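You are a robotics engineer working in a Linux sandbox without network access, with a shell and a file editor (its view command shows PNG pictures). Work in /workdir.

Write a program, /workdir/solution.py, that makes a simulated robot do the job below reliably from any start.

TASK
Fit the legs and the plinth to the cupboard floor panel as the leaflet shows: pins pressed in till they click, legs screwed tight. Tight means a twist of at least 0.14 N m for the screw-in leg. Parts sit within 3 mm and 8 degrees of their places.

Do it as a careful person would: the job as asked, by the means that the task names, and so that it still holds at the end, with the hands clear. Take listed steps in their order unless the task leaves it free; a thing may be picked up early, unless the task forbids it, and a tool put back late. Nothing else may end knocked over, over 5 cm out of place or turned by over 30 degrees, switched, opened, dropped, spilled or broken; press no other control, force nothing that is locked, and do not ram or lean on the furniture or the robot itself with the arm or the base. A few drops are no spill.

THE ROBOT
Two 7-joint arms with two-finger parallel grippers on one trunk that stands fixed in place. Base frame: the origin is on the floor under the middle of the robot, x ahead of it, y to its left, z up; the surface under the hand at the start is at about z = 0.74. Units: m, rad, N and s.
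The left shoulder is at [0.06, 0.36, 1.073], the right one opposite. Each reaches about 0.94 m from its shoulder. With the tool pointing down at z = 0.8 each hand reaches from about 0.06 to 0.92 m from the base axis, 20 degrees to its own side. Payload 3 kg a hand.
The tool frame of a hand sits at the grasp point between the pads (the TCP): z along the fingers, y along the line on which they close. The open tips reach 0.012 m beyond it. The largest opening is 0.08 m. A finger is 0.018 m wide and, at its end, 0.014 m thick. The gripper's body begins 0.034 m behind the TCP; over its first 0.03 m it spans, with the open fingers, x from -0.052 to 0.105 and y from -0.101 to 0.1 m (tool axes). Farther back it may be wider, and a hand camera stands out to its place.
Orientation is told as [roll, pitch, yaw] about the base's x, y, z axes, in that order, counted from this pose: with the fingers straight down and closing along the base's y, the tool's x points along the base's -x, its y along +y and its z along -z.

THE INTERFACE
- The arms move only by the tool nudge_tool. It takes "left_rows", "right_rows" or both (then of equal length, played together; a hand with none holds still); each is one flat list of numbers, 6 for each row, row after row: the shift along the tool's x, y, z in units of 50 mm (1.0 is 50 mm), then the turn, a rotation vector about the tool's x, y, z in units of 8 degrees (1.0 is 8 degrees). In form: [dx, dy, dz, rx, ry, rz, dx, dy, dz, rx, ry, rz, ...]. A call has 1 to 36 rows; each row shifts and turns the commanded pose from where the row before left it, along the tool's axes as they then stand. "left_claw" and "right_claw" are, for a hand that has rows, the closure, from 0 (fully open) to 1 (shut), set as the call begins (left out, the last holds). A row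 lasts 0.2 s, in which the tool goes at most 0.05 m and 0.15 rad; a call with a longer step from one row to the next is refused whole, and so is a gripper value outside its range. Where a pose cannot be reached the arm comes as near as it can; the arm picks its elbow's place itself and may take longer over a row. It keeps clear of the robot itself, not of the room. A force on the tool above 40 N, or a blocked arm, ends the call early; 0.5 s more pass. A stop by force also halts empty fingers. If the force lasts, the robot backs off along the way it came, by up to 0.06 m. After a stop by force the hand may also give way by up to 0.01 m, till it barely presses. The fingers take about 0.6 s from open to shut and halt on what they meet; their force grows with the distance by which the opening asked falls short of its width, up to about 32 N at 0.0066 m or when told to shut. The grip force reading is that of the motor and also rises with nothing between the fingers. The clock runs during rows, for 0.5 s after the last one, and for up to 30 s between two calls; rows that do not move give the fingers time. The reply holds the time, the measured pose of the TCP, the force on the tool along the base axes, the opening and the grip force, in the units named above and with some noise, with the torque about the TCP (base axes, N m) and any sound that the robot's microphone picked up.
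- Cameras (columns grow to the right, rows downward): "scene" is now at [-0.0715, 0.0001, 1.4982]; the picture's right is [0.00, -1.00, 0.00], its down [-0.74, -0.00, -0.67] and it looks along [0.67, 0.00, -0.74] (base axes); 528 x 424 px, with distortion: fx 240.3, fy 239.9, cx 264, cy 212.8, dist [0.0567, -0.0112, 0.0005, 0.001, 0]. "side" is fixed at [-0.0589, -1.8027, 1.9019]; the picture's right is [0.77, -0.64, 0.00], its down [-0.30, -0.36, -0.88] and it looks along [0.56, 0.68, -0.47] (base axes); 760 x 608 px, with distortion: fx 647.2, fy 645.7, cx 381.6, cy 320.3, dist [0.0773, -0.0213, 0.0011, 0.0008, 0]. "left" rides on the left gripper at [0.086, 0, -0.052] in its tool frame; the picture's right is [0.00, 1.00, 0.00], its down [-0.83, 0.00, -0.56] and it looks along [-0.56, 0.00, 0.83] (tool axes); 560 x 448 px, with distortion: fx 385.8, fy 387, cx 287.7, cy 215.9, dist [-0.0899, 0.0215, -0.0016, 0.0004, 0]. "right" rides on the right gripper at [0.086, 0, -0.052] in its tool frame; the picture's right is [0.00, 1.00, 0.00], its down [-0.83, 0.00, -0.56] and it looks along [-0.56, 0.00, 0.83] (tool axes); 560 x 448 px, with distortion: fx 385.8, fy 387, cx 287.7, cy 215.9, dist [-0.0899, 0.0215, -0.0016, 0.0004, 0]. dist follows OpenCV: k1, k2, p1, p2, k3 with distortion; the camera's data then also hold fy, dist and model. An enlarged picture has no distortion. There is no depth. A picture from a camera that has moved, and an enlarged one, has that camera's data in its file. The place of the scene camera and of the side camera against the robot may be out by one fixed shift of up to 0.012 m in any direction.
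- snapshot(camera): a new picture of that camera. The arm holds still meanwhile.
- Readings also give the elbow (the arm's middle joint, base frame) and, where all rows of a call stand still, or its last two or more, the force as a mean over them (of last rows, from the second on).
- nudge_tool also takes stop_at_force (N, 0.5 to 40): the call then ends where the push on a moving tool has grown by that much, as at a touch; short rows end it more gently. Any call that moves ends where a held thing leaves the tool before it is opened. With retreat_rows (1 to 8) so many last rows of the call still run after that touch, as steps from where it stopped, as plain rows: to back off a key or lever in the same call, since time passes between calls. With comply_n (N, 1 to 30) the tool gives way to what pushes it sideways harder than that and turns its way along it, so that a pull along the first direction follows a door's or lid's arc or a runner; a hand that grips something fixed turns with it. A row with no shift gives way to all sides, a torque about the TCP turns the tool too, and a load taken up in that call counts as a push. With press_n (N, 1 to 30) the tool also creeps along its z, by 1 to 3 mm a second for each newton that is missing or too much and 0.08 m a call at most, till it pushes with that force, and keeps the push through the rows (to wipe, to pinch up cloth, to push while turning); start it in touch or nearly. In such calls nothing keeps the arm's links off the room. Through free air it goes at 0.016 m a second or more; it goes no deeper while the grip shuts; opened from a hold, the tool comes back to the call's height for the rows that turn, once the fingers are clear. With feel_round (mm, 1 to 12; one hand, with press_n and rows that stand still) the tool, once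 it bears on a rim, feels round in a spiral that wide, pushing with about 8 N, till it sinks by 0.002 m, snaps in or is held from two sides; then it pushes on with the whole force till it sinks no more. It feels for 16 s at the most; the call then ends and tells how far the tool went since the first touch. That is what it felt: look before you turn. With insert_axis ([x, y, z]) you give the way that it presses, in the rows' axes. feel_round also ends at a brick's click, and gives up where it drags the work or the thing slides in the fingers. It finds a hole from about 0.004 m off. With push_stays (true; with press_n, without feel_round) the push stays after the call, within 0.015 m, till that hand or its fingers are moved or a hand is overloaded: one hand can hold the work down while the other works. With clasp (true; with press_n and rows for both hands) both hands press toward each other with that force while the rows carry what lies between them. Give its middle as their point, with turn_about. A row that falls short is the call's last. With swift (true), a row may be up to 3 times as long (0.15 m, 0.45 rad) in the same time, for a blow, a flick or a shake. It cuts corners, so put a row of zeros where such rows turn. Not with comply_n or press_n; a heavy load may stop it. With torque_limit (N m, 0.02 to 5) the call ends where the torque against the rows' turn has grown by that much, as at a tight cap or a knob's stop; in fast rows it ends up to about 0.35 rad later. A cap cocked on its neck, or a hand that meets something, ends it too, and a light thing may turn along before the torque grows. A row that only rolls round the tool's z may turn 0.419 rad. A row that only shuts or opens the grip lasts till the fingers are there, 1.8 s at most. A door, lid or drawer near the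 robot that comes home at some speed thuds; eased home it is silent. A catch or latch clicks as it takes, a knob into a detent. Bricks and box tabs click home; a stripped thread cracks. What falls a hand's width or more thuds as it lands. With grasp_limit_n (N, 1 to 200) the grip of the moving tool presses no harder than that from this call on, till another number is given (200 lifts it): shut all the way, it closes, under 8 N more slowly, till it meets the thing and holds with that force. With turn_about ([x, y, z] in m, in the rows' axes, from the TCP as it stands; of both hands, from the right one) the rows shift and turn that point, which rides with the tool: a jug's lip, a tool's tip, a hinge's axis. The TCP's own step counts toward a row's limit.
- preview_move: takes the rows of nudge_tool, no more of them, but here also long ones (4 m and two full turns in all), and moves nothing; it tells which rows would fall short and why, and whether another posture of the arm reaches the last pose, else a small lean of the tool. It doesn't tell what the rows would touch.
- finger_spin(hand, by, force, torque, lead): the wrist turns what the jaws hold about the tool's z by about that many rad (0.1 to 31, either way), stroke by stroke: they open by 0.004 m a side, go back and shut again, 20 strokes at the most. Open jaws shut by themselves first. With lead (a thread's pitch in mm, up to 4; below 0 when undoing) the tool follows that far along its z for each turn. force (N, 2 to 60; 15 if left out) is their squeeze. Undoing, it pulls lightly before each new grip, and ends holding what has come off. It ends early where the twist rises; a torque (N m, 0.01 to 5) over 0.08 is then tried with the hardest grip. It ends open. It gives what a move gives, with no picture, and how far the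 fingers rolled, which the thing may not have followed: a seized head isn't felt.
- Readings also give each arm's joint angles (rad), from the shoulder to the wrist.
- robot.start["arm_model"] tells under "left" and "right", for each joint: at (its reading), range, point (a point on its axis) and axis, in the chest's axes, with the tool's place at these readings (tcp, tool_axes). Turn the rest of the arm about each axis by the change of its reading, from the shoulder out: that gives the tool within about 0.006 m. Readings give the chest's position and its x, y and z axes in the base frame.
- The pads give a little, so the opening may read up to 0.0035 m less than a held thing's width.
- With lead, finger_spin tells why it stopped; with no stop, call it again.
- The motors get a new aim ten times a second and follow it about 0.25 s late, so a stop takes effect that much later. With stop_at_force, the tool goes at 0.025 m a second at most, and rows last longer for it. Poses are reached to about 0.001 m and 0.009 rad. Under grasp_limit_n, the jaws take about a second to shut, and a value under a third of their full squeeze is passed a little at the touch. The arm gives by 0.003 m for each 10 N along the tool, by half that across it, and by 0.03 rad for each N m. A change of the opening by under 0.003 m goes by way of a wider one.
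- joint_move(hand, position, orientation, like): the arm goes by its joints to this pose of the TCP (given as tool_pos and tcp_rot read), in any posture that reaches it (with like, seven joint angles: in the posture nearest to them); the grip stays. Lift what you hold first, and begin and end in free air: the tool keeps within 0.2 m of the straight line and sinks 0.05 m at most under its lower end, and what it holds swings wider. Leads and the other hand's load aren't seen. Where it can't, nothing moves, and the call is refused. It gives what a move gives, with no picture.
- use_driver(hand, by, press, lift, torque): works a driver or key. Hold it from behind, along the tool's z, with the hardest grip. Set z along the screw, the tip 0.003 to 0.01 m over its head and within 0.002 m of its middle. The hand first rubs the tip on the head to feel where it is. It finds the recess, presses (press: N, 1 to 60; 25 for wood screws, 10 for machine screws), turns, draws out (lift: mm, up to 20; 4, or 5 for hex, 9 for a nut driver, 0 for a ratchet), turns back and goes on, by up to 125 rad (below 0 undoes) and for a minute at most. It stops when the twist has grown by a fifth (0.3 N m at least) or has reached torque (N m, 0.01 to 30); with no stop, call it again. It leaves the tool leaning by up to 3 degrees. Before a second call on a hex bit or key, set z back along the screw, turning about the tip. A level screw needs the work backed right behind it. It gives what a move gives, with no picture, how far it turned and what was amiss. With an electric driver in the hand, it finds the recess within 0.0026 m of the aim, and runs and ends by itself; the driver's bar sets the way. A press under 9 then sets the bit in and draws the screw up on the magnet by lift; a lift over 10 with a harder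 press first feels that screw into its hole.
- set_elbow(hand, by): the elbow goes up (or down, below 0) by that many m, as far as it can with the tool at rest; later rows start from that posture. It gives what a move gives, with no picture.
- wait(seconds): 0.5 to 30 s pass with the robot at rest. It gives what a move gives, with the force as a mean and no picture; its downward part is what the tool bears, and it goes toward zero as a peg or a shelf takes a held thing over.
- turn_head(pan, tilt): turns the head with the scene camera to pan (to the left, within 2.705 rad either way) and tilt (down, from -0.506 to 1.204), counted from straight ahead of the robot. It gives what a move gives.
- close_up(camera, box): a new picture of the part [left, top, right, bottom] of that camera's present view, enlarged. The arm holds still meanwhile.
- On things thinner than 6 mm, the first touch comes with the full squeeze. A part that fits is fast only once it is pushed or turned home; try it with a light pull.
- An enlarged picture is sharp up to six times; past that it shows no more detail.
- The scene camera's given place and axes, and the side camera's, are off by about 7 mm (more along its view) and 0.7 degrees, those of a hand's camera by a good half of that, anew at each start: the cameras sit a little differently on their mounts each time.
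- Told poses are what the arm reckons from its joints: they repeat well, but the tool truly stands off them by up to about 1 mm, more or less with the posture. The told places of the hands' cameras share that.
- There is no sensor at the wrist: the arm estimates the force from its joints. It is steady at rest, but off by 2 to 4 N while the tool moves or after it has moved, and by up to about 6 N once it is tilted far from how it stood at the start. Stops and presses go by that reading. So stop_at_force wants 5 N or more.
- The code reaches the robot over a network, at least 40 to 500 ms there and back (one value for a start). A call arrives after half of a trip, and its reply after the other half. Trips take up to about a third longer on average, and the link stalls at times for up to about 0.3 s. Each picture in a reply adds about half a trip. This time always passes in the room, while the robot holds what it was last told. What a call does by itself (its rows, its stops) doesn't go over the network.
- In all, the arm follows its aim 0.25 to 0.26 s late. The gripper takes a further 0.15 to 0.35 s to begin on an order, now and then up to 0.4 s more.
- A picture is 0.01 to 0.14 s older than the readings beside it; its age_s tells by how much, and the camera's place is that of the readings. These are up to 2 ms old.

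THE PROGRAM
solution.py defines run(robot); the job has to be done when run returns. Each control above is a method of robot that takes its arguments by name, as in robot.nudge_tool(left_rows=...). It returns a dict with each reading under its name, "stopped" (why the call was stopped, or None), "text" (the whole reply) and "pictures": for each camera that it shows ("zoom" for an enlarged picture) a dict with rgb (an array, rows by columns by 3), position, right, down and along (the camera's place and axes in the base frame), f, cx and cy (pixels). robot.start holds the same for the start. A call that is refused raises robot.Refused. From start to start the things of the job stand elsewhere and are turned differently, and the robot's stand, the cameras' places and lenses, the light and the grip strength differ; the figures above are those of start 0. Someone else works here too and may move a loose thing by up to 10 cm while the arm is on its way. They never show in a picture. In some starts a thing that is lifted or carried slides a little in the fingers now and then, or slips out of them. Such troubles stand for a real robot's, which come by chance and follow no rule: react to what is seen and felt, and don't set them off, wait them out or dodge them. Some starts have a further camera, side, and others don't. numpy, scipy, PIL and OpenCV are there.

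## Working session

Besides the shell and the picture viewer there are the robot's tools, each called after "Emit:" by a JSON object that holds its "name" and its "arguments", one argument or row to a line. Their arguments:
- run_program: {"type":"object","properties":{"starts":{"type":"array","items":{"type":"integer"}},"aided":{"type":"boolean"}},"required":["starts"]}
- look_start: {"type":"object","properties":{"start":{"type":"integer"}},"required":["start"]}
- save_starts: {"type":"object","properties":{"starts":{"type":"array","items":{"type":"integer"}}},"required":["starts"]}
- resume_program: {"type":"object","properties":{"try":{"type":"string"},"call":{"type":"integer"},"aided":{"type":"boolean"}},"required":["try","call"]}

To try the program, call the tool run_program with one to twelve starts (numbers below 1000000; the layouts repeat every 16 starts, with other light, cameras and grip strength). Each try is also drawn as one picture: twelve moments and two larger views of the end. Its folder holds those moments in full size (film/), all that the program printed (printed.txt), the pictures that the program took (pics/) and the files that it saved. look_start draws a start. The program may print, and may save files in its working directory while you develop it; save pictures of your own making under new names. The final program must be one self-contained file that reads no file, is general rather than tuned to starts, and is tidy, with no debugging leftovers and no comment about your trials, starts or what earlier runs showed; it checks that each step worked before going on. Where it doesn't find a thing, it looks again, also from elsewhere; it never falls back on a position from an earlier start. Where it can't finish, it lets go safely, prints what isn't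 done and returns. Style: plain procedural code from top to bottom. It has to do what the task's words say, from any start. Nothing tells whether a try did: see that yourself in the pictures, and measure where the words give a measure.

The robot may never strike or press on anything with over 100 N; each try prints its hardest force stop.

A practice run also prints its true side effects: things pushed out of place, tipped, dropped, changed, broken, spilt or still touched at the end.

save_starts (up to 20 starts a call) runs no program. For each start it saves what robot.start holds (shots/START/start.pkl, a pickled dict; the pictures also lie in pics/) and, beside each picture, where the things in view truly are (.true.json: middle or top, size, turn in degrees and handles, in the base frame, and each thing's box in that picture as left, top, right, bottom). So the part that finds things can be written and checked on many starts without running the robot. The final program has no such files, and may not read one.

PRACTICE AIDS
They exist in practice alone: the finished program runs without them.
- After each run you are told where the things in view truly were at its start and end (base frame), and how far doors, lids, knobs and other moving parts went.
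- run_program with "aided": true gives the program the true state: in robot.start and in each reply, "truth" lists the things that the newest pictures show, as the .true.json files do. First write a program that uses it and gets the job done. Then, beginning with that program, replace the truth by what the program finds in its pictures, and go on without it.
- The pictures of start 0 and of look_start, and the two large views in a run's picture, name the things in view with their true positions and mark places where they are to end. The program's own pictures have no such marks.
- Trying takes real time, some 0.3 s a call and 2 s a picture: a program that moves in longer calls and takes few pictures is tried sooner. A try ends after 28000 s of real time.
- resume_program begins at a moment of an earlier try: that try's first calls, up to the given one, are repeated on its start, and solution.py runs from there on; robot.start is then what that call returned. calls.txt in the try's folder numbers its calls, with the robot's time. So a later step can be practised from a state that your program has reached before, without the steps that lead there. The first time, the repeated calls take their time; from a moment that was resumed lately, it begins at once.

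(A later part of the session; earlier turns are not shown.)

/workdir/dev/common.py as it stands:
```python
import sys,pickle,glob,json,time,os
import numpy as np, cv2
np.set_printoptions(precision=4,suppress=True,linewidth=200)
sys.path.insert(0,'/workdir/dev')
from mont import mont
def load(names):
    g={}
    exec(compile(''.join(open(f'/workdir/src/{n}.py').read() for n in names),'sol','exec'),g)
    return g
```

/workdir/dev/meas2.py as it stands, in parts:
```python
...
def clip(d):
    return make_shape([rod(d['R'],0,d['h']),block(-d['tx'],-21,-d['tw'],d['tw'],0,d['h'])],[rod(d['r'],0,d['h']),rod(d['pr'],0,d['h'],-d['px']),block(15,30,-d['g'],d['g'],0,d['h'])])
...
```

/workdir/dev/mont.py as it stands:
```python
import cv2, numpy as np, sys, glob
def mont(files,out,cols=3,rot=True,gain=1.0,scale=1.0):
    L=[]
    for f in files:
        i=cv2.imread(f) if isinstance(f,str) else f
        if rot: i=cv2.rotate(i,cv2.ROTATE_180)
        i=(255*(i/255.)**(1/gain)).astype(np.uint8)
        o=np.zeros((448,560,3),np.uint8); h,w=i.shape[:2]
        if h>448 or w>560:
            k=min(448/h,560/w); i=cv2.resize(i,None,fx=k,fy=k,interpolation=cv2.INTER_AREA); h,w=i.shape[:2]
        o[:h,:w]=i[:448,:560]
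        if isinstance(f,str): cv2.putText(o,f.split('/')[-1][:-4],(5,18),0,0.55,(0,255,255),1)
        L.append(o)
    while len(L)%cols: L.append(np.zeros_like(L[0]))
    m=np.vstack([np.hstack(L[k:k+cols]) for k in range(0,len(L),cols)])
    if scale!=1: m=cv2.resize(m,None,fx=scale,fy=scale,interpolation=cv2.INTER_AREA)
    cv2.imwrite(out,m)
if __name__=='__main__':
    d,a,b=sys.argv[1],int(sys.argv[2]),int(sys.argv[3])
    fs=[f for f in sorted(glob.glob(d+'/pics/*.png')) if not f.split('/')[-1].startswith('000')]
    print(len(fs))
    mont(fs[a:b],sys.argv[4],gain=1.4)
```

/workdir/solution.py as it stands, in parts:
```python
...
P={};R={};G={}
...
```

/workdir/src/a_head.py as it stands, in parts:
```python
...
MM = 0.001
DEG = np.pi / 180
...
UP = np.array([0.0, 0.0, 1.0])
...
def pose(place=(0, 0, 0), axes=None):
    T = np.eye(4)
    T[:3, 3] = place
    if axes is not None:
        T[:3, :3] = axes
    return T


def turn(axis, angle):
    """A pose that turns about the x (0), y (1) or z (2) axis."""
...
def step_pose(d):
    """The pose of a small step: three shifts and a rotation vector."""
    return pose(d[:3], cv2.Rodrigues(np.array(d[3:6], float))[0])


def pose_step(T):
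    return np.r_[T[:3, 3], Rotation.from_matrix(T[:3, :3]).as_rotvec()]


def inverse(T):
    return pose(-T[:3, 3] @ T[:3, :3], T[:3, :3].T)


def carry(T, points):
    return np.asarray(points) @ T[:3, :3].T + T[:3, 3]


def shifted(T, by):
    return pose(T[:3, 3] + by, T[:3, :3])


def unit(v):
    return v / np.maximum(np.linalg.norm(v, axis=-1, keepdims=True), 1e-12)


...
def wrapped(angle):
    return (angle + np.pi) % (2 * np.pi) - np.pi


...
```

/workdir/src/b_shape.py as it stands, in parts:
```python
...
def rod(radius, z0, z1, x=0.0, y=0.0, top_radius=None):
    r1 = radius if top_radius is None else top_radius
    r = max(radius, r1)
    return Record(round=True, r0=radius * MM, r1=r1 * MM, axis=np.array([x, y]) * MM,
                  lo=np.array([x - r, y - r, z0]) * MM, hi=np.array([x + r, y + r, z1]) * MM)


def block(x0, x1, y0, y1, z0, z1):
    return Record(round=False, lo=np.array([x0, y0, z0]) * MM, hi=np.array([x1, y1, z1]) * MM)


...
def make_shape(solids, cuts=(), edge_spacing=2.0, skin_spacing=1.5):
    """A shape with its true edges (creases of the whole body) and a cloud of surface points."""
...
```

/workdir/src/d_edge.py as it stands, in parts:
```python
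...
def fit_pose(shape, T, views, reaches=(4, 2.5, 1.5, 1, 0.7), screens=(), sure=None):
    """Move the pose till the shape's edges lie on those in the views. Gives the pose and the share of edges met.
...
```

View /workdir/v/a.png

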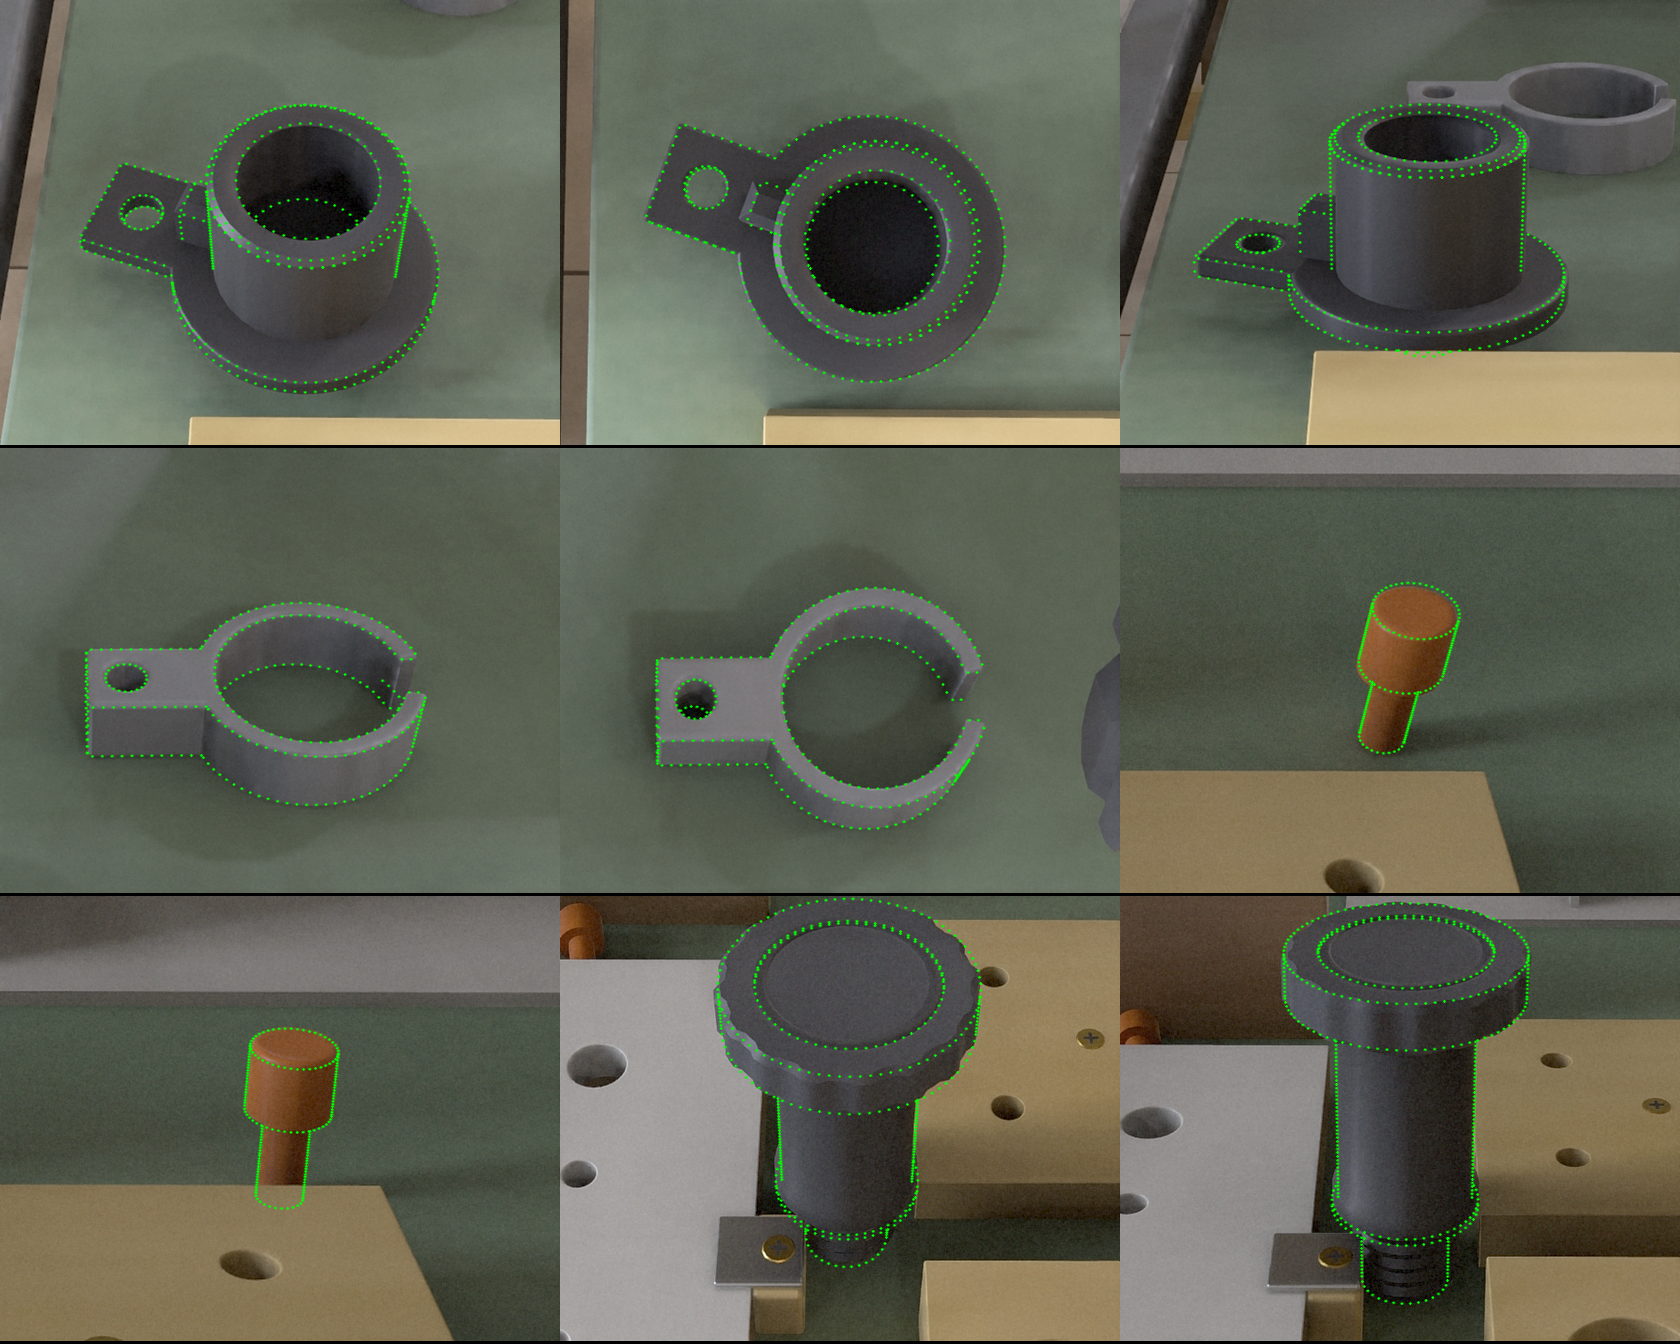

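```bash
cd /workdir; cat > src/c_arm.py <<'E'
# ---------------------------------------------------------------- the arms: reach, paths and calls

DOWNWARD = turn(1, np.pi)


def told_tool(reply, hand):
    axes = Rotation.from_euler("xyz", reply[hand + "_tcp_rot"]).as_matrix() @ DOWNWARD[:3, :3]
    return pose(reply[hand + "_tool_pos"], axes)


def told_camera(picture):
    u, _, vt = np.linalg.svd(np.c_[picture["right"], picture["down"], picture["along"]])
    return pose(picture["position"], u @ vt)


def make_arm(robot, hand):
    start, model = robot.start, robot.start["arm_model"][hand]
    chest = pose(start["chest position"], np.array(start["chest axes"]).T)
    tool = told_tool(start, hand)
    return Record(robot=robot, hand=hand, tool=tool, aim=tool, joints=np.array(start[hand + "_joint angles"]),
                  opening=start[hand + "_opening"], force=np.zeros(3), held=None,
                  lens=inverse(tool) @ told_camera(start["pictures"][hand]), picture=start["pictures"][hand],
                  mount=np.eye(4), bench=np.eye(4), white=np.zeros(3),
                  at=np.array(model["at"]), limits=np.array(model["range"]),
                  points=carry(chest, model["point"]), axes=unit(np.array(model["axis"]) @ chest[:3, :3].T),
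                  tool_at=chest @ pose(model["tcp"], np.array(model["tool_axes"]).T))


def forward(arm, joints):
    """For many sets of joint angles: the tool's poses, and each joint's place and axis."""
    n = len(joints)
    R, p = np.tile(np.eye(3), (n, 1, 1)), np.zeros((n, 3))
    places, axes = np.zeros((n, 7, 3)), np.zeros((n, 7, 3))
    for i in range(7):
        places[:, i], axes[:, i] = R @ arm.points[i] + p, R @ arm.axes[i]
        K = np.cross(np.eye(3), arm.axes[i])
        angle = (joints[:, i] - arm.at[i])[:, None, None]
        R = R @ (np.eye(3) + np.sin(angle) * K + (1 - np.cos(angle)) * (K @ K))
        p = places[:, i] - R @ arm.points[i]
    tools = np.tile(np.eye(4), (n, 1, 1))
    tools[:, :3, :3], tools[:, :3, 3] = R @ arm.tool_at[:3, :3], R @ arm.tool_at[:3, 3] + p
    return tools, places, axes


def lean_and_yaw(tools):
    """Split orientations into a yaw of the downward tool and the lean (a rotation vector) that follows it."""
    z = tools[..., :3, 2]
    lean = unit(np.cross(-UP, z)) * np.arccos(np.clip(-z[..., 2:], -1, 1))
    x = Rotation.from_rotvec(-lean).apply(np.array(tools[..., :3, 0]))
    return lean, np.arctan2(-x[..., 1], -x[..., 0])


def bearing(arm, tools):
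    """The direction from the shoulder to the wrist."""
    wrist = tools[..., :3, 3] - 0.2 * tools[..., :3, 2] - arm.points[0]
    return np.arctan2(wrist[..., 1], wrist[..., 0])


def solve_joints(arm, tools):
    """Joint angles (elbow up) for many tool poses, and how easy each is: below 0 it is out of reach."""
    low, high = arm.limits.T
    swing = bearing(arm, tools) - bearing(arm, arm.tool_at)
    roll = lean_and_yaw(tools)[1] - lean_and_yaw(arm.tool_at)[1] - swing
    joints = np.tile(arm.at, (len(tools), 1))
    joints[:, 0] += np.sign(arm.axes[0, 2]) * swing
    middle = (low[6] + high[6]) / 2
    joints[:, 6] = middle + wrapped(joints[:, 6] + np.sign(arm.axes[6, 2]) * roll - middle)
    give = np.array([1, 1, 0.25, 1, 1, 1, 1])
    for _ in range(22):
        now, places, axes = forward(arm, joints)
        error = np.c_[tools[:, :3, 3] - now[:, :3, 3],
                      0.3 * Rotation.from_matrix(tools[:, :3, :3] @ now[:, :3, :3].transpose(0, 2, 1)).as_rotvec()]
        J = np.concatenate([np.cross(axes, now[:, None, :3, 3] - places), 0.3 * axes], axis=2) * give[:, None]
        change = give * (J @ np.linalg.solve(J.transpose(0, 2, 1) @ J + 2e-4 * np.eye(6), error[..., None]))[..., 0]
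        joints = joints + change / np.maximum(abs(change).max(axis=1, keepdims=True) / 0.4, 1)
        joints[:, 3] = np.clip(joints[:, 3], 0.55, high[3] + 0.2)
    ease = np.minimum(joints - low, high - joints).min(axis=1) - 0.12
    ease = np.minimum(ease, joints[:, 3] - 0.72)
    return joints, np.where(np.linalg.norm(error, axis=1) < 1 * MM, ease, -1.0)


def reach_path(arm, stops, step=0.045):
    """Tool poses from the present aim through the stops, rolling the way that the wrist's range allows."""
    tools = np.array([arm.aim] + list(stops))
    leans, yaws = lean_and_yaw(tools)
    rolls = np.r_[arm.joints[6], solve_joints(arm, tools[1:])[0][:, 6]] * np.sign(arm.axes[6, 2])
    path = []
    for i in range(len(stops)):
        yaw = wrapped(yaws[i + 1] - yaws[i])
        if abs(yaw) > 0.5:
            expected = rolls[i + 1] - rolls[i] + bearing(arm, tools[i + 1]) - bearing(arm, tools[i])
            yaw = expected + wrapped(yaw - expected)
        shift, lean = tools[i + 1, :3, 3] - tools[i, :3, 3], leans[i + 1] - leans[i]
        count = int(max(np.linalg.norm(shift) / step, (abs(yaw) + np.linalg.norm(lean)) / 0.14)) + 1
        for s in np.arange(1, count + 1) / count:
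            path.append(step_pose(np.r_[tools[i, :3, 3] + s * shift, leans[i] + s * lean])
                        @ turn(2, yaws[i] + s * yaw) @ DOWNWARD)
    return path


def as_rows(start, path):
    steps = [pose_step(inverse(a) @ b) for a, b in zip([start] + path, path)]
    return [float(x) for d in steps for x in np.r_[d[:3] / 0.05, d[3:] / (8 * DEG)]]


def take_readings(arm, reply):
    arm.tool, arm.joints = told_tool(reply, arm.hand), np.array(reply[arm.hand + "_joint angles"])
    arm.opening, arm.force = reply[arm.hand + "_opening"], np.array(reply[arm.hand + "_wrist_force"])
    return reply


def pose_gap(a, b):
    """The distance and the angle between two poses."""
    d = pose_step(inverse(a) @ b)
    return np.linalg.norm(d[:3]), np.linalg.norm(d[3:])


def follow(arm, path, claw=None, **options):
    """Send the tool along a path (told base frame). The reply also says whether it arrived."""
    if claw is not None:
        options[arm.hand + "_claw"] = float(np.clip(claw, 0, 1))
    for k in range(0, len(path), 36):
        part = path[k:k + 36]
        reply = take_readings(arm, arm.robot.nudge_tool(**{arm.hand + "_rows": as_rows(arm.aim, part)}, **options))
        distance, angle = pose_gap(part[-1], arm.tool)
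        reply["arrived"] = not reply["stopped"] and distance < 4 * MM and angle < 0.03
        arm.aim = part[-1] if reply["arrived"] and "press_n" not in options else arm.tool
        if not reply["arrived"]:
            break
    return reply


E
cat > dev/x_base.py <<'E'
import pickle,time
LOG=[]
def say(*a): print(*a)
def mkview(arm,p):
    tones=cv2.GaussianBlur(np.log(p['rgb'].astype(np.float32)+25),(0,0),0.8)
    told=told_camera(p);tool=told@inverse(arm.lens);o=arm.opening/2/MM
    F=make_shape([block(-10,10,o,o+16,-9,13),block(-10,10,-o-16,-o,-9,13),block(-11,11,o,o+27,-40,-9),block(-11,11,-o-27,-o,-40,-9)],edge_spacing=20,skin_spacing=20)
    return Record(rgb=p['rgb'],tones=tones,f=p['f'],centre=np.array([p['cx'],p['cy']]),told=told,mount=arm.mount,fingers=[(F,tool)],tool=tool)
def zoom(arm,t,size,tag=''):
    q=carry(inverse(arm.tool@arm.lens@arm.mount),t);P=arm.picture
    uv=cv2.projectPoints(q[None],np.zeros(3),np.zeros(3),np.array([[P['f'],0,P['cx']],[0,P['fy'],P['cy']],[0,0,1]]),P['dist'])[0].ravel()
    w=min(P['f']*size/q[2]/2,279)
    u=np.clip(uv[0],w,560-w);v=np.clip(uv[1],w*.8,448-w*.8)
    r=arm.robot.close_up(camera=arm.hand,box=[float(u-w),float(v-w*.8),float(u+w),float(v+w*.8)])
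    p=r['pictures']['zoom'];LOG.append((tag,arm.hand,p,arm.opening,r.get('truth')));pickle.dump(LOG,open('log.pkl','wb'))
    v=mkview(arm,p);v.truth=r.get('truth');return v
def brief(arm,r,tag=''):
    h=arm.hand
    extra={k:v for k,v in r.items() if not k.startswith(('left_','right_','chest','head','text','pictures','truth','left j','right j'))}
    print(tag,h,np.round(arm.tool[:3,3]*1000,1),r[h+'_tcp_rot'],'F',r[h+'_wrist_force'],'M',r[h+'_wrist_torque'],'o',r[h+'_opening'],r[h+'_finger_force'],extra)
    return r
def go(arm,T,step=0.045,**kw):
    r=follow(arm,reach_path(arm,[T],step),**kw);return brief(arm,r,'go err %s'%np.round((arm.tool[:3,3]-T[:3,3])*1000,1))
def stay(arm,n=3,**kw): return brief(arm,follow(arm,[arm.aim]*n,**kw),'stay')
def down(p,yaw=0,pitch=0): return pose(p)@turn(2,yaw)@turn(1,pitch)@DOWNWARD
def exact(arm,T):
    for i in range(3):
        e=pose_step(inverse(arm.tool)@T)
        if np.linalg.norm(e[:3])<0.3*MM and np.linalg.norm(e[3:])<0.004: break
        r=follow(arm,reach_path(arm,[arm.aim@step_pose(e)]));print('   exact',np.round(pose_step(inverse(arm.tool)@T)*1000,1))
def tr(v,name):
    for t in v.truth or []:
        if name in t['name']: print('    truth',t['name'],t['centre'],t['yaw'],t['tilt'])
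SOCKET=make_shape([rod(27.8,0,4.3),rod(19,4.3,32),rod(19,32,33,top_radius=18),rod(7,-12,0),block(20,46.6,-10.8,10.8,0,4.3),block(17,25.6,-4.5,4.5,1,15.4)],[rod(13.5,8,33),rod(4.5,0,4.3,37)])
CLIP=make_shape([rod(23.7,0,13.2),block(-46,-21,-8.9,8.9,0,13.2)],[rod(19.65,0,13.2),rod(4.25,0,13.2,-38),block(15,30,-5.1,5.1,0,13.2)])
PIN=make_shape([rod(6.95,0,11.6),rod(3.8,-16,0)],edge_spacing=1)
LEG=make_shape([rod(27.1,56,66.5),rod(15.9,2,56),rod(17.3,0,2),rod(10.5,-21.5,0)],[rod(19.5,66,66.5)])
PANEL=make_shape([block(-127,103.3,-149.7,149.7,-18,0)],[rod(r,-18,0,x,y) for y in(-104.7,104.7) for x,r in((-61.4,7.5),(61.4,7.5),(-24.5,3.9),(24.5,3.9))],edge_spacing=6,skin_spacing=20)
def arms15(robot):
    L,R=make_arm(robot,'left'),make_arm(robot,'right')
    L.mount=step_pose(np.array([-0.1159,1.9734,-6.3478,-3.6788,-8.0309,1.8438])*MM);L.bench=step_pose(np.array([591.397,-19.4793,759.6364,-0.5145,2.1624,-10.3266])*MM)
    R.mount=step_pose(np.array([1.2906,-1.0423,1.8838,-4.7381,2.7472,-0.0487])*MM);R.bench=step_pose(np.array([591.9643,-20.3491,757.8894,-0.6875,2.1845,-2.6546])*MM)
    return L,R
def pick(arm,shape,T,z,yaw,op,size=0.1):
    go(arm,down(T[:3,3]+[0,0,0.11],yaw),claw=0)
    v=zoom(arm,T[:3,3],size,'pre');T,q=fit_pose(shape,T,[v],sure=[.01,.01,.002,.05,.05,.3]);print('pre',pose_step(T),q)
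    g=down(carry(T,[0,0,z]),yaw)
    go(arm,shifted(g,[0,0,0.03]),claw=1-op/0.08);go(arm,g,step=0.01);exact(arm,g)
    stay(arm,1,claw=1);G=inverse(arm.tool)@T
    go(arm,shifted(g,[0,0,0.03]),step=0.01);go(arm,shifted(g,[0,0,0.11]))
    return inhand(arm,shape,G,size)
def inhand(arm,shape,G,size,screens=()):
    v=zoom(arm,carry(arm.tool@G,shape.middle),size,'held');T,q=fit_pose(shape,v.tool@G,[v],screens=screens,sure=[.003]*3+[.1]*3)
    G2=inverse(v.tool)@T;print('held',np.round(pose_step(inverse(G)@G2)*1000,1),q,'in tool',np.round(G2[:3,3]*1000,1));return G2
def upright(G,goal):
    # least turn of the tool for a round part
    return goal
E
cat > dev/x1.py <<'E'
def sock(L,c,yaw,hole,flip,gy):
    a=(yaw+90)*DEG
    T=pose(np.array([c[0],c[1],c[2]-0.0225+0.012+0.001])-0.0095*np.array([np.cos(a),np.sin(a),0]))@turn(2,a)
    G=pick(L,SOCKET,T,0.026,gy,0.055)
    goal=L.bench@pose(hole)@turn(2,flip)
    go(L,shifted(goal,[0,0,0.1])@inverse(G))
    go(L,shifted(goal,[0,0,0.02])@inverse(G),step=0.02)
    G=inhand(L,SOCKET,G,0.11)
    h=shifted(goal,[0,0,0.016])@inverse(G);go(L,h);exact(L,h)
    go(L,L.aim@pose([0,0,0.018]),step=0.004,stop_at_force=8)
    print('socket z over goal',(inverse(goal)@L.tool@G)[:3,3]*1000)
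    stay(L,6,press_n=20)
    print('socket z over goal',(inverse(goal)@L.tool@G)[:3,3]*1000)
    stay(L,1,claw=0.3)
    go(L,shifted(L.aim,[0,0,0.1]),claw=0.3)
    v=zoom(L,goal[:3,3],0.12,'placed');T,q=fit_pose(SOCKET,goal,[v]);print('placed',pose_step(inverse(goal)@T)*1000,q);tr(v,'socket')
    return T
def pinit(R,c,hole,gy,ty):
    G=pick(R,PIN,pose([c[0],c[1],0.756]),0.010,gy,0.035,0.06)
    goal=R.bench@pose(hole)
    def tool(dz):
        t=down([0,0,0],ty);ax=(t@G)[:3,2];t=step_pose(np.r_[0,0,0,np.cross(ax,UP)])@t
        return shifted(t,goal[:3,3]+[0,0,dz]-(t@G)[:3,3])
    go(R,tool(0.11));go(R,tool(0.025),step=0.02)
    G=inhand(R,PIN,G,0.07)
    v=zoom(R,goal[:3,3],0.11,'target')
    S=goal@turn(2,np.pi if hole[0]>0 else 0)@pose([-0.037,0,-0.0043]);S2,q=fit_pose(SOCKET,S,[v],screens=[(PIN,v.tool@G)]);print('target',pose_step(inverse(S)@S2)*1000,q)
    goal=pose(carry(S2,[0.037,0,0.0043]))
    h=tool(0.019);go(R,h);exact(R,h)
    go(R,R.aim@pose([0,0,0.021]),step=0.004,stop_at_force=8)
    print('pin over goal',(inverse(goal)@R.tool@G)[:3,3]*1000)
    for f in (12,20,28):
        stay(R,6,press_n=f)
        print('pin over goal',(inverse(goal)@R.tool@G)[:3,3]*1000)
    stay(R,1,claw=0.6)
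    go(R,shifted(R.aim,[0,0,0.1]))
    v=zoom(R,goal[:3,3],0.08,'placed');tr(v,'pin')
def run(robot):
    L,R=arms15(robot)
    go(R,down([0.35,-0.42,1.05],0))
    sock(L,[0.582,0.199,0.767],-84,[-0.0614,0.1047,0],0,0)
    go(L,down([0.35,0.42,1.05],0))
    pinit(R,[0.74,-0.301],[-0.0245,0.1047,0.0043],0,np.pi*0+0.2)
    go(R,down([0.35,-0.42,1.05],0))
    a=135*DEG
    T=pose(np.array([0.683,0.197,0.7415])+0.011*np.array([np.cos(a),np.sin(a),0]))@turn(2,a)
    T=pose([0.7757,0.2558,0.7412])@turn(2,-1.559)
    G=pick(L,CLIP,T,0.014,-1.559,0.065)
    goal=L.bench@pose([-0.0614,0.1047,0.0045])
    go(L,shifted(goal,[0,0,0.11])@inverse(G));go(L,shifted(goal,[0,0,0.04])@inverse(G),step=0.02)
    G=inhand(L,CLIP,G,0.11)
    h=shifted(goal,[0,0,0.033])@inverse(G);go(L,h);exact(L,h)
    go(L,L.aim@pose([0,0,0.035]),step=0.004,stop_at_force=8)
    print('clip over goal',(inverse(goal)@L.tool@G)[:3,3]*1000)
    for f in (10,20):
        stay(L,6,press_n=f)
        print('clip over goal',(inverse(goal)@L.tool@G)[:3,3]*1000)
    stay(L,1,claw=0.15)
    go(L,shifted(L.aim,[0,0,0.1]))
    v=zoom(L,goal[:3,3],0.12,'placed');tr(v,'clip')
    go(L,down([0.35,0.42,1.05],0))
    G=pick(R,LEG,pose([0.613,-0.192,0.7615]),0.062,0,0.075,0.14)
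    goal=R.bench@pose([-0.0614,0.1047,0.033])
    def tool(dz):
        t=down([0,0,0],0.5);ax=(t@G)[:3,2];t=step_pose(np.r_[0,0,0,np.cross(ax,UP)])@t
        return shifted(t,goal[:3,3]+[0,0,dz]-(t@G)[:3,3])
    go(R,tool(0.09));go(R,tool(0.03),step=0.02)
    G=inhand(R,LEG,G,0.14)
    h=tool(0.026);go(R,h);exact(R,h)
    go(R,R.aim@pose([0,0,0.026]),step=0.004,stop_at_force=8)
    print('leg over goal',(inverse(goal)@R.tool@G)[:3,3]*1000)
    zoom(R,goal[:3,3],0.1,'leg in')
    for i in range(4):
        r=take_readings(R,robot.finger_spin(hand='right',by=12,force=20,torque=0.25,lead=3));R.aim=R.tool;brief(R,r,'spin')
        print('leg over goal',(inverse(goal)@R.tool@G)[:3,3]*1000)
        v=zoom(R,goal[:3,3],0.1,'leg in');tr(v,'screw')
        if 'twist' in r['text'] or r['stopped']: break
E
cat src/a_head.py src/b_shape.py src/c_arm.py src/d_edge.py dev/x_base.py dev/x1.py > solution.py
cat > dev/t_ik.py <<'E'
from common import *
globals().update(load(['a_head','b_shape','c_arm','d_edge']))
rb=Record(start=pickle.load(open('shots/15/start.pkl','rb')))
for h,p,yaw,pitch,q in (('left',[0.7021,0.307,0.9224],0,0.55,[0.017, 0.846, 0.084, 1.133, -0.016, 1.712, 0.096]),('left',[0.5804,-0.0907,1.0402],1.3,0.2,[0.614, 0.412, 0.07, 1.611, 0.175, 1.045, 1.901]),('right',[0.5804,0.0507,1.0402],-1.3,0.2,[0.604, 0.337, 0.023, 1.717, 0.213, 1.028, 1.827])):
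    a=make_arm(rb,h);T=pose(p)@turn(2,yaw)@turn(1,pitch)@DOWNWARD
    print(solve_joints(a,T[None]),q,(forward(a,np.array([q]))[0][0,:3,3]-p)*1000)
t=time.time();Ts=np.array([pose([x,-0.36,0.78])@DOWNWARD for x in np.linspace(0.2,0.9,500)]);j,e=solve_joints(a,Ts);print(time.time()-t,Ts[e>0,0,3].min(),Ts[e>0,0,3].max(),a.lens)
E
python3 dev/t_ik.py
```

```text
(array([[ 0.0266,  0.8492,  0.0686,  1.1271, -0.0063,  1.7147,  0.0875]]), array([0.4071])) [0.017, 0.846, 0.084, 1.133, -0.016, 1.712, 0.096] [-0.5747 -0.036   0.261 ]
(array([[0.6125, 0.4132, 0.0702, 1.6059, 0.1794, 1.0508, 1.8922]]), array([0.0647])) [0.614, 0.412, 0.07, 1.611, 0.175, 1.045, 1.901] [-0.4224  0.0816 -1.2207]
(array([[0.5218, 0.3386, 0.1171, 1.7178, 0.1739, 1.023 , 1.8448]]), array([0.1121])) [0.604, 0.337, 0.023, 1.717, 0.213, 1.028, 1.827] [-0.011  -0.2116 -0.2188]
0.0597531795501709 0.3837675350701403 0.8551102204408818 [[-0.0026 -0.8272 -0.562   0.0859]
 [ 1.     -0.0021 -0.0015 -0.0003]
 [ 0.0001 -0.562   0.8272 -0.0522]
 [ 0.      0.      0.      1.    ]]
```

Emit:
{"name": "run_program", "arguments": {
  "starts": [15],
  "aided": true
}}

```text
start 15: the program ran to its end; ended at 212 s after 101 calls; force stops 0; side effects: none; picture: runs/005_start15/film.png
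truly, at the start (base frame, m): leg socket middle [0.475, 0.286, 0.767], turned -86.0 degrees; leg socket middle [0.464, 0.16, 0.768], turned -51.0 degrees; leg socket middle [0.668, 0.307, 0.762], turned -20.0 degrees; leg socket middle [0.582, 0.199, 0.767], turned -84.0 degrees; grey ring clip middle [0.776, 0.267, 0.747], turned -179.0 degrees; grey ring clip middle [0.683, 0.197, 0.747], turned 45.0 degrees; short oak plinth middle [0.747, -0.02, 0.789], turned -90.0 degrees; orange locking pin middle [0.711, -0.112, 0.747], turned 101.0 degrees; orange locking pin middle [0.74, -0.301, 0.754], turned -53.0 degrees; orange locking pin middle [0.51, -0.179, 0.754], turned 83.0 degrees; orange locking pin middle [0.419, -0.175, 0.754], turned -61.0 degrees; screw-in leg middle [0.613, -0.192, 0.784], turned 63.0 degrees; screw-in leg middle [0.438, -0.052, 0.784], turned 33.0 degrees; screw-in leg middle [0.471, -0.377, 0.784], turned 2.0 degrees; screw-in leg middle [0.55, -0.325, 0.789], turned -90.0 degrees; repair wax middle [0.46, -0.45, 0.751], turned -82.0 degrees
truly, at the end (base frame, m): leg socket middle [0.475, 0.286, 0.767], turned -86.0 degrees; leg socket middle [0.464, 0.16, 0.768], turned -51.0 degrees; leg socket middle [0.668, 0.307, 0.762], turned -20.0 degrees; leg socket middle [0.54, 0.085, 0.769], turned -91.0 degrees; grey ring clip middle [0.518, 0.085, 0.77], turned -91.0 degrees; grey ring clip middle [0.683, 0.197, 0.747], turned 45.0 degrees; short oak plinth middle [0.747, -0.02, 0.789], turned -90.0 degrees; orange locking pin middle [0.567, 0.084, 0.766], turned -40.0 degrees; screw-in leg middle [0.53, 0.085, 0.814], turned 91.0 degrees; screw-in leg middle [0.438, -0.052, 0.784], turned 33.0 degrees; screw-in leg middle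 [0.471, -0.377, 0.784], turned 2.0 degrees; screw-in leg middle [0.55, -0.325, 0.789], turned -90.0 degrees; yellow cross screwdriver middle [0.606, 0.675, 0.833], turned -90.0 degrees
time': 112.2, 'arrived': np.True_}
held [  2.1   0.2  -0.5 -12.9  -7.3   1.9] 0.6096798291463086 in tool [ 0.3  0.3 62.2]
go err [-1.4 -0.6  1. ] right [528.6  82.9 944.2] [-0.005, -0.029, 0.499] F [-0.4, -0.8, -0.6] M [-0.18, 0.02, 0.26] o 0.0546 40.2 {'stopped': None, 'time': 114.6, 'arrived': np.True_}
go err [-1.3  0.2  0.6] right [528.7  83.7 883.8] [-0.004, -0.029, 0.499] F [0.6, 0.3, 0.4] M [-0.1, 0.07, 0.35] o 0.0546 40.3 {'stopped': None, 'time': 115.8, 'arrived': np.True_}
held [-0.7  0.   1.   0.8 -6.8  4.1] 0.6324539739928722 in tool [ 0.9  0.4 61.2]
go err [-1.1  0.   0.5] right [529.8  84.1 878.7] [0.001, -0.023, 0.499] F [0.3, -0.3, -0.2] M [-0.32, -0.08, 0.2] o 0.0546 40.4 {'stopped': None, 'time': 117.0, 'arrived': np.True_}
   exact [-0.1 -0.1  0.6  0.3  4.9 -1. ]
   exact [-0.2 -0.2 -0.9 -2.7 -8.1 -1. ]
   exact [ 0.9 -0.2  0.1  1.5  1.9  6. ]
go err [-1.8  1.  12.8] right [531.   85.1 864.8] [0.0, -0.014, 0.506] F [-1.0, -2.0, -0.8] M [-0.03, -0.06, 0.22] o 0.0546 40.4 {'stopped': "stopped in row 6 (right hand): the force on the tool changed by as much as was asked; the commanded pose now lies on the row's line, as far along as the tool got", 'time': 121.5, 'stopped in row 6 (right hand)': "the force on the tool changed by as much as was asked; the commanded pose now lies on the row's line, as far along as the tool got", 'arrived': False}
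leg over goal [-0.17306278  0.86960199 12.64862126]
spin right [529.2  84.  859.6] [-0.019, -0.017, 1.064] F [-0.7, -0.2, -0.9] M [0.01, -0.19, 0.12] o 0.0692 0.1 {'stopped': None, 'time': 172.9, 'fingers rolled': 12.008, 'strokes': 6}
leg over goal [-0.98370236 -0.80160348  7.4495259 ]
    truth screw-in leg [0.53, 0.085, 0.819] 127.0 0
    truth screw-in leg [0.438, -0.052, 0.784] 33.0 0
    truth screw-in leg [0.471, -0.377, 0.784] 2.0 0
    truth screw-in leg [0.55, -0.325, 0.789] -90.0 0
    truth yellow cross screwdriver [0.606, 0.675, 0.833] -90.0 1
spin right [527.6  84.6 858. ] [-0.037, -0.014, 1.344] F [-0.2, 0.8, -0.6] M [-0.06, 0.0, -0.02] o 0.0699 0.1 {'stopped': 'the twist at the wrist rose to the torque asked for', 'time': 211.6, 'fingers rolled': 6.72, 'strokes': 5}
leg over goal [-1.50739661 -0.41279955  5.87240044]
    truth screw-in leg [0.53, 0.085, 0.814] 91.0 0
    truth screw-in leg [0.438, -0.052, 0.784] 33.0 0
    truth screw-in leg [0.471, -0.377, 0.784] 2.0 0
    truth screw-in leg [0.55, -0.325, 0.789] -90.0 0
    truth yellow cross screwdriver [0.606, 0.675, 0.833] -90.0 1
```

```bash
cd /workdir; grep -v "truth" runs/005_start15/printed.txt | sed -e "s/'arrived': np.True_//; s/'stopped': None, //; s/ M \[[^]]*\]//" | cut -c1-210 | head -100; cat > dev/showlog.py <<'E'
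from common import *
L=pickle.load(open(sys.argv[1]+'/log.pkl','rb'))
print([(i,l[0]) for i,l in enumerate(L)])
idx=[int(a) for a in sys.argv[2:]]
mont([L[i][2]['rgb'][:,:,::-1] for i in idx],'v/a.png',gain=1.4)
E
python3 dev/showlog.py runs/005_start15 1 2 3 5 7 8 12 14 16
```

```text
go err [-0.8 -0.1  0.2] right [ 349.2 -420.1 1050.2] [0.005, -0.005, 0.0] F [-1.6, 0.3, -0.3] o 0.0801 0.1 {'time': 1.8, }
go err [0.3 0.1 0.1] left [572.9 198.1 867.6] [0.002, 0.0, 0.0] F [0.4, 1.0, 1.2] o 0.0801 0.0 {'time': 3.7, }
pre [0.57320031 0.19912567 0.75715087 0.00313341 0.00776601 0.09391465] 0.8816342282442038
go err [ 0.1  0.1 -0.2] left [573.5 199.2 812.9] [0.0, 0.0, 0.0] F [0.7, -3.6, 2.3] o 0.0551 0.1 {'time': 5.5, }
go err [ 0.5 -0.2  0.2] left [573.9 198.9 783.3] [0.0, 0.0, 0.0] F [-0.2, -0.8, 3.0] o 0.0551 0.1 {'time': 7.0, }
   exact [-0.8 -0.3 -0.7  0.   0.   0. ]
   exact [ 0.6 -0.1  0.2  0.   0.   0. ]
   exact [ 0.5 -0.1  0.2  0.   0.   0. ]
stay left [573.3 199.  783.3] [0.0, 0.0, 0.0] F [-0.6, -2.9, 0.9] o 0.0372 39.4 {'time': 11.3, }
go err [-0.3  0.7 -0.6] left [573.1 199.8 812.5] [0.0, 0.0, 0.0] F [0.1, -1.6, -0.7] o 0.0372 40.3 {'time': 12.6, }
go err [-0.2  0.4  0.3] left [573.2 199.5 893.4] [0.0, 0.0, 0.0] F [-0.5, -1.3, 0.0] o 0.0372 40.0 {'time': 13.8, }
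held [-0.7  0.4  1.3 -8.7 -2.7 81.5] 0.8405065542075837 in tool [ 0.8  0.5 24.8]
go err [-0.1  0.1 -0.5] left [531.6  85.2 884. ] [0.002, 0.002, -0.187] F [0.4, -0.8, 1.6] o 0.0372 39.8 {'time': 15.3, }
go err [ 0.4 -0.  -0.3] left [532.1  85.1 804.2] [0.002, 0.0, -0.188] F [-0.6, -2.3, 1.8] o 0.0372 40.4 {'time': 16.8, }
held [ 0.2 -0.1 -0.4 -1.7  6.6 76.2] 0.8177935916774218 in tool [ 0.5  0.4 25.2]
go err [ 0.3  0.  -0.3] left [531.6  85.2 800.6] [0.004, -0.007, -0.267] F [1.5, -2.1, 1.2] o 0.0372 39.7 {'time': 17.9, }
   exact [ 0.6 -0.7 -0.3  4.6 -3.3  5.9]
   exact [-0.3  0.9  0.6 -2.5  6.8 -4. ]
   exact [-0.6 -0.4 -0.7 -3.4 -1.3  5. ]
go err [-0.5 -0.4 12.1] left [530.4  85.2 795.1] [0.004, -0.007, -0.257] F [-0.1, -1.7, -0.3] o 0.0372 40.3 {'stopped': "stopped in row 4 (left hand): the force on the tool changed by as much as was asked; the 
socket z over goal [-0.93773465 -0.09101011 10.16885156]
stay left [530.5  85.6 784.9] [0.01, -0.004, -0.259] F [-10.6, 2.8, 18.6] o 0.0372 40.2 {'time': 23.8, 'arrived': np.False_}
socket z over goal [-0.85481236  0.48107056 -0.02604117]
stay left [530.4  85.7 784.9] [0.009, -0.003, -0.257] F [-1.1, -1.2, 1.3] o 0.0562 0.0 {'time': 25.9, }
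go err [ 0.3  0.7 -7.4] left [530.8  86.3 877.5] [0.009, -0.003, -0.257] F [-0.2, -2.8, 0.2] o 0.0562 0.1 {'time': 27.3, 'arrived': np.False_}
placed [ -0.20125288   0.43039134  -0.37584738   4.31557843   5.87669004
 -94.1016151 ] 0.8504942043270307
go err [-0.2  0.  -1. ] left [ 349.8  420.  1049. ] [-0.005, -0.005, -0.002] F [0.4, -2.2, 1.1] o 0.0562 0.0 {'time': 30.4, }
go err [-0.4 -0.4  0.8] right [ 739.6 -301.4  866.8] [0.0, 0.004, 0.0] F [-0.3, 0.0, -1.0] o 0.0801 0.0 {'time': 33.1, }
pre [ 0.74141468 -0.30090376  0.75529785 -0.00239923 -0.02137607 -0.07822014] 0.9489408729599226
go err [-0.4 -0.3  0.4] right [ 740.8 -301.2  795.7] [-0.002, -0.002, 0.0] F [-0.2, -0.4, -1.2] o 0.0351 0.2 {'time': 34.9, }
go err [-0.1 -0.2  0.8] right [ 741.1 -301.1  766.1] [-0.002, -0.002, -0.002] F [-0.3, -0.4, 0.3] o 0.0351 0.0 {'time': 36.3, }
   exact [-0.5  0.  -0.3 -2.   2.  -0. ]
   exact [ 0.7  0.1  0.1  5.  -2.  -2. ]
   exact [-0.4  0.3 -0.2  5.  -4.  -0. ]
stay right [ 741.4 -300.5  765.4] [-0.003, 0.003, 0.0] F [-0.6, -0.6, -0.1] o 0.0127 39.7 {'time': 40.2, }
go err [0.2 0.2 0.2] right [ 741.4 -300.7  795.5] [-0.003, 0.003, 0.0] F [0.0, 0.2, -1.9] o 0.0127 40.1 {'time': 41.6, }
go err [-0.4 -0.   0.3] right [ 740.8 -300.9  875.6] [-0.004, 0.0, -0.002] F [0.1, 0.3, -0.8] o 0.0127 40.1 {'time': 42.8, }
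held [  1.2   1.   -0.4  -0.9 -31.4  -0.9] 0.8673925095456863 in tool [-1.3  0.6 10.5]
go err [-0.4  0.6  0.3] right [566.8  84.3 883. ] [0.003, 0.054, 0.199] F [0.9, 0.4, 0.8] o 0.0127 40.1 {'time': 45.7, }
go err [-0.6  0.5  1.1] right [566.6  84.2 798.8] [0.005, 0.054, 0.199] F [-0.1, 0.4, -1.1] o 0.0127 40.3 {'time': 47.4, }
held [ -1.8  -0.1   1.  -24.8  85.8 -35.9] 0.7848599683591878 in tool [0.6 0.6 9.6]
target [   1.00020203    1.52596247   -0.23736713   -1.32454821   -0.38731018
 -144.6146322 ] 0.8736579984829032
go err [-0.4 -0.2  1. ] right [568.4  79.7 791.6] [0.023, -0.035, 0.197] F [1.2, -0.3, -0.5] o 0.0127 39.8 {'time': 48.9, }
   exact [ 0.4  0.4 -0.8 -6.  -1.3 -0.7]
   exact [-0.4 -0.2  0.7  3.3  2.5  8.4]
   exact [-0.4 -0.  -0.6  3.   0.7 -2.7]
go err [-0.9 -0.5 14.5] right [568.7  80.3 783.1] [0.023, -0.033, 0.197] F [0.2, 0.0, 1.8] o 0.0127 40.0 {'stopped': "stopped in row 4 (right hand): the force on the tool changed by as much as was asked; the co
pin over goal [-0.07792949  0.46903844 11.52350137]
stay right [569.   81.5 782.5] [0.024, -0.035, 0.199] F [-2.8, -1.1, 12.2] o 0.0127 40.0 {'time': 54.8, }
pin over goal [ 0.23744024  1.68140828 10.92385387]
stay right [569.9  82.6 782.2] [0.022, -0.03, 0.191] F [-5.3, -2.2, 21.2] o 0.0127 40.3 {'time': 56.7, }
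pin over goal [ 1.10029401  2.75665668 10.62348302]
stay right [569.4  84.8 775.7] [0.023, -0.031, 0.192] F [-7.1, -1.6, 27.4] o 0.0127 40.2 {'time': 58.5, 'arrived': np.False_}
pin over goal [0.6071089  4.96747607 4.12404489]
stay right [570.1  84.7 774.7] [0.023, -0.031, 0.192] F [1.1, -0.6, 0.3] o 0.0317 0.1 {'time': 60.2, }
go err [  0.6  -3.7 -15.3] right [570.   81.1 860.4] [0.019, -0.028, 0.194] F [-0.1, -0.4, 0.1] o 0.0317 0.0 {'time': 61.6, 'arrived': np.False_}
go err [-0.5 -0.3 -0.3] right [ 349.5 -420.3 1049.7] [0.007, -0.005, 0.002] F [-0.5, 0.2, 0.5] o 0.0317 0.1 {'time': 65.1, }
go err [-0.3 -1.1 -0.7] left [775.4 254.7 850.5] [-0.003, 0.0, -1.558] F [-0.2, -1.1, 0.3] o 0.0801 0.1 {'time': 68.3, }
pre [ 0.7770615   0.25583414  0.741857    0.00893712  0.00589746 -1.56071408] 0.9057919601328258
go err [ 0.2 -1.  -0.4] left [777.2 254.7 785.5] [0.0, 0.0, -1.557] F [1.1, -2.8, 1.6] o 0.065 0.0 {'time': 70.1, }
go err [ 0.3 -1.   0.1] left [777.3 254.7 756. ] [0.0, 0.0, -1.557] F [-0.4, -3.1, 1.0] o 0.065 0.2 {'time': 71.6, }
   exact [ 0.  -0.1 -1.1  0.   0.   2. ]
   exact [ 0.2 -0.2  0.6 -0.  -0.  -7. ]
   exact [0.2 0.3 0.2 0.  0.  2. ]
stay left [776.6 255.6 755.7] [0.0, 0.0, -1.557] F [-0.1, -2.1, 1.0] o 0.0463 40.4 {'time': 75.9, }
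go err [-0.1 -0.8 -0.5] left [776.9 254.9 785.4] [-0.002, 0.0, -1.557] F [-0.1, -2.5, 0.6] o 0.0463 40.2 {'time': 77.2, }
go err [ 0.4 -0.7 -1.3] left [777.4 255.  864.6] [-0.002, 0.0, -1.557] F [2.1, -1.8, 0.4] o 0.0463 40.2 {'time': 78.3, }
held [ -0.    0.3  -0.4   2.7 -11.    2.4] 0.7999820333301272 in tool [ 0.3  0.8 14.3]
go err [-0.5  0.1 -0.2] left [530.9  85.3 888.3] [-0.003, 0.005, -0.014] F [3.6, -0.9, 0.3] o 0.0463 39.6 {'time': 81.6, }
go err [ 0.  -0.7 -0.3] left [531.4  84.5 818.2] [-0.005, 0.005, -0.009] F [-0.1, -2.4, 0.7] o 0.0463 40.0 {'time': 83.2, }
held [-0.1 -0.   0.   1.4  3.3 -1.6] 0.8186300947066482 in tool [ 0.4  0.7 14.3]
go err [ 0.5 -0.8 -0.2] left [531.9  84.4 811.3] [-0.005, -0.005, -0.009] F [-0.5, -2.4, 0.6] o 0.0463 39.9 {'time': 84.4, }
   exact [-0.4 -0.1 -0.3 -7.4 -4.6  0.5]
   exact [ 0.1  0.4 -0.2  0.6 -2.6 -1.6]
   exact [ 0.5  0.1  0.7  1.6  5.4 -1.6]
go err [ 0.7 -0.5  1.5] left [532.1  85.8 778.6] [-0.005, -0.004, -0.009] F [0.5, -1.4, 3.5] o 0.0463 40.5 {'stopped': "stopped in row 9 (left hand): the force on the tool changed by as much as was asked; the c
clip over goal [0.70957084 0.62576189 0.11659584]
stay left [532.3  85.6 778.6] [-0.003, -0.004, -0.007] F [-1.8, -0.5, 10.0] o 0.0463 39.6 {'time': 91.5, }
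clip over goal [0.91018866 0.4557754  0.11830279]
stay left [532.4  85.5 778.5] [-0.003, -0.005, -0.007] F [-3.3, 1.4, 19.3] o 0.0463 39.8 {'time': 93.4, }
clip over goal [1.02570237 0.35691352 0.01820868]
stay left [532.3  85.5 778.6] [-0.003, -0.004, -0.007] F [-1.1, -1.8, 3.3] o 0.0681 0.0 {'time': 95.2, }
go err [-0.8  0.3 -7.8] left [531.6  85.8 870.7] [-0.003, -0.005, -0.007] F [-0.9, -1.4, 1.1] o 0.0681 0.1 {'time': 96.4, 'arrived': np.False_}
go err [ 0.  -1.1  1. ] left [ 350.   418.9 1051. ] [-0.004, -0.005, -0.002] F [0.7, -1.7, -0.9] o 0.0681 0.1 {'time': 99.4, }
go err [-0.8  0.7  0.7] right [ 612.2 -191.3  872.2] [-0.002, 0.003, 0.0] F [-0.4, -0.5, 0.6] o 0.0801 0.0 {'time': 101.9, }
pre [ 0.61136787 -0.19176965  0.7610967   0.01151611  0.0269561  -0.03874095] 0.5468696530163332
go err [-1.1  0.5  0.4] right [ 611.9 -192.   853.5] [0.0, 0.002, 0.0] F [-0.4, 0.4, -1.5] o 0.0749 0.0 {'time': 103.5, }
go err [-0.6  0.6  0.8] right [ 612.4 -191.9  823.9] [0.0, 0.0, 0.0] F [0.4, 0.7, -0.1] o 0.0749 0.1 {'time': 105.0, }
   exact [ 0.3  0.4 -0.4  0.  -2.   0. ]
   exact [-1.   0.3  0.6  0.   0.   0. ]
   exact [ 0.4 -0.8 -0.5  0.  -2.   0. ]
stay right [ 613.4 -192.   822.8] [0.0, -0.005, 0.0] F [-0.2, 0.4, 0.1] o 0.0546 39.7 {'time': 109.5, }
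go err [-0.7  0.3  1.1] right [ 612.3 -192.2  854.2] [0.0, -0.005, 0.0] F [-0.5, -0.3, 0.1] o 0.0546 40.0 {'time': 111.1, }
go err [-0.9  0.4  0.2] right [ 612.1 -192.1  933.3] [-0.002, -0.003, 0.0] F [0.0, 1.1, -1.2] o 0.0546 39.9 {'time': 112.2, }
held [  2.1   0.2  -0.5 -12.9  -7.3   1.9] 0.6096798291463086 in tool [ 0.3  0.3 62.2]
go err [-1.4 -0.6  1. ] right [528.6  82.9 944.2] [-0.005, -0.029, 0.499] F [-0.4, -0.8, -0.6] o 0.0546 40.2 {'time': 114.6, }
go err [-1.3  0.2  0.6] right [528.7  83.7 883.8] [-0.004, -0.029, 0.499] F [0.6, 0.3, 0.4] o 0.0546 40.3 {'time': 115.8, }
held [-0.7  0.   1.   0.8 -6.8  4.1] 0.6324539739928722 in tool [ 0.9  0.4 61.2]
[(0, 'pre'), (1, 'held'), (2, 'held'), (3, 'placed'), (4, 'pre'), (5, 'held'), (6, 'held'), (7, 'target'), (8, 'placed'), (9, 'pre'), (10, 'held'), (11, 'held'), (12, 'placed'), (13, 'pre'), (14, 'held'), (15, 'held'), (16, 'leg in'), (17, 'leg in'), (18, 'leg in')]
```

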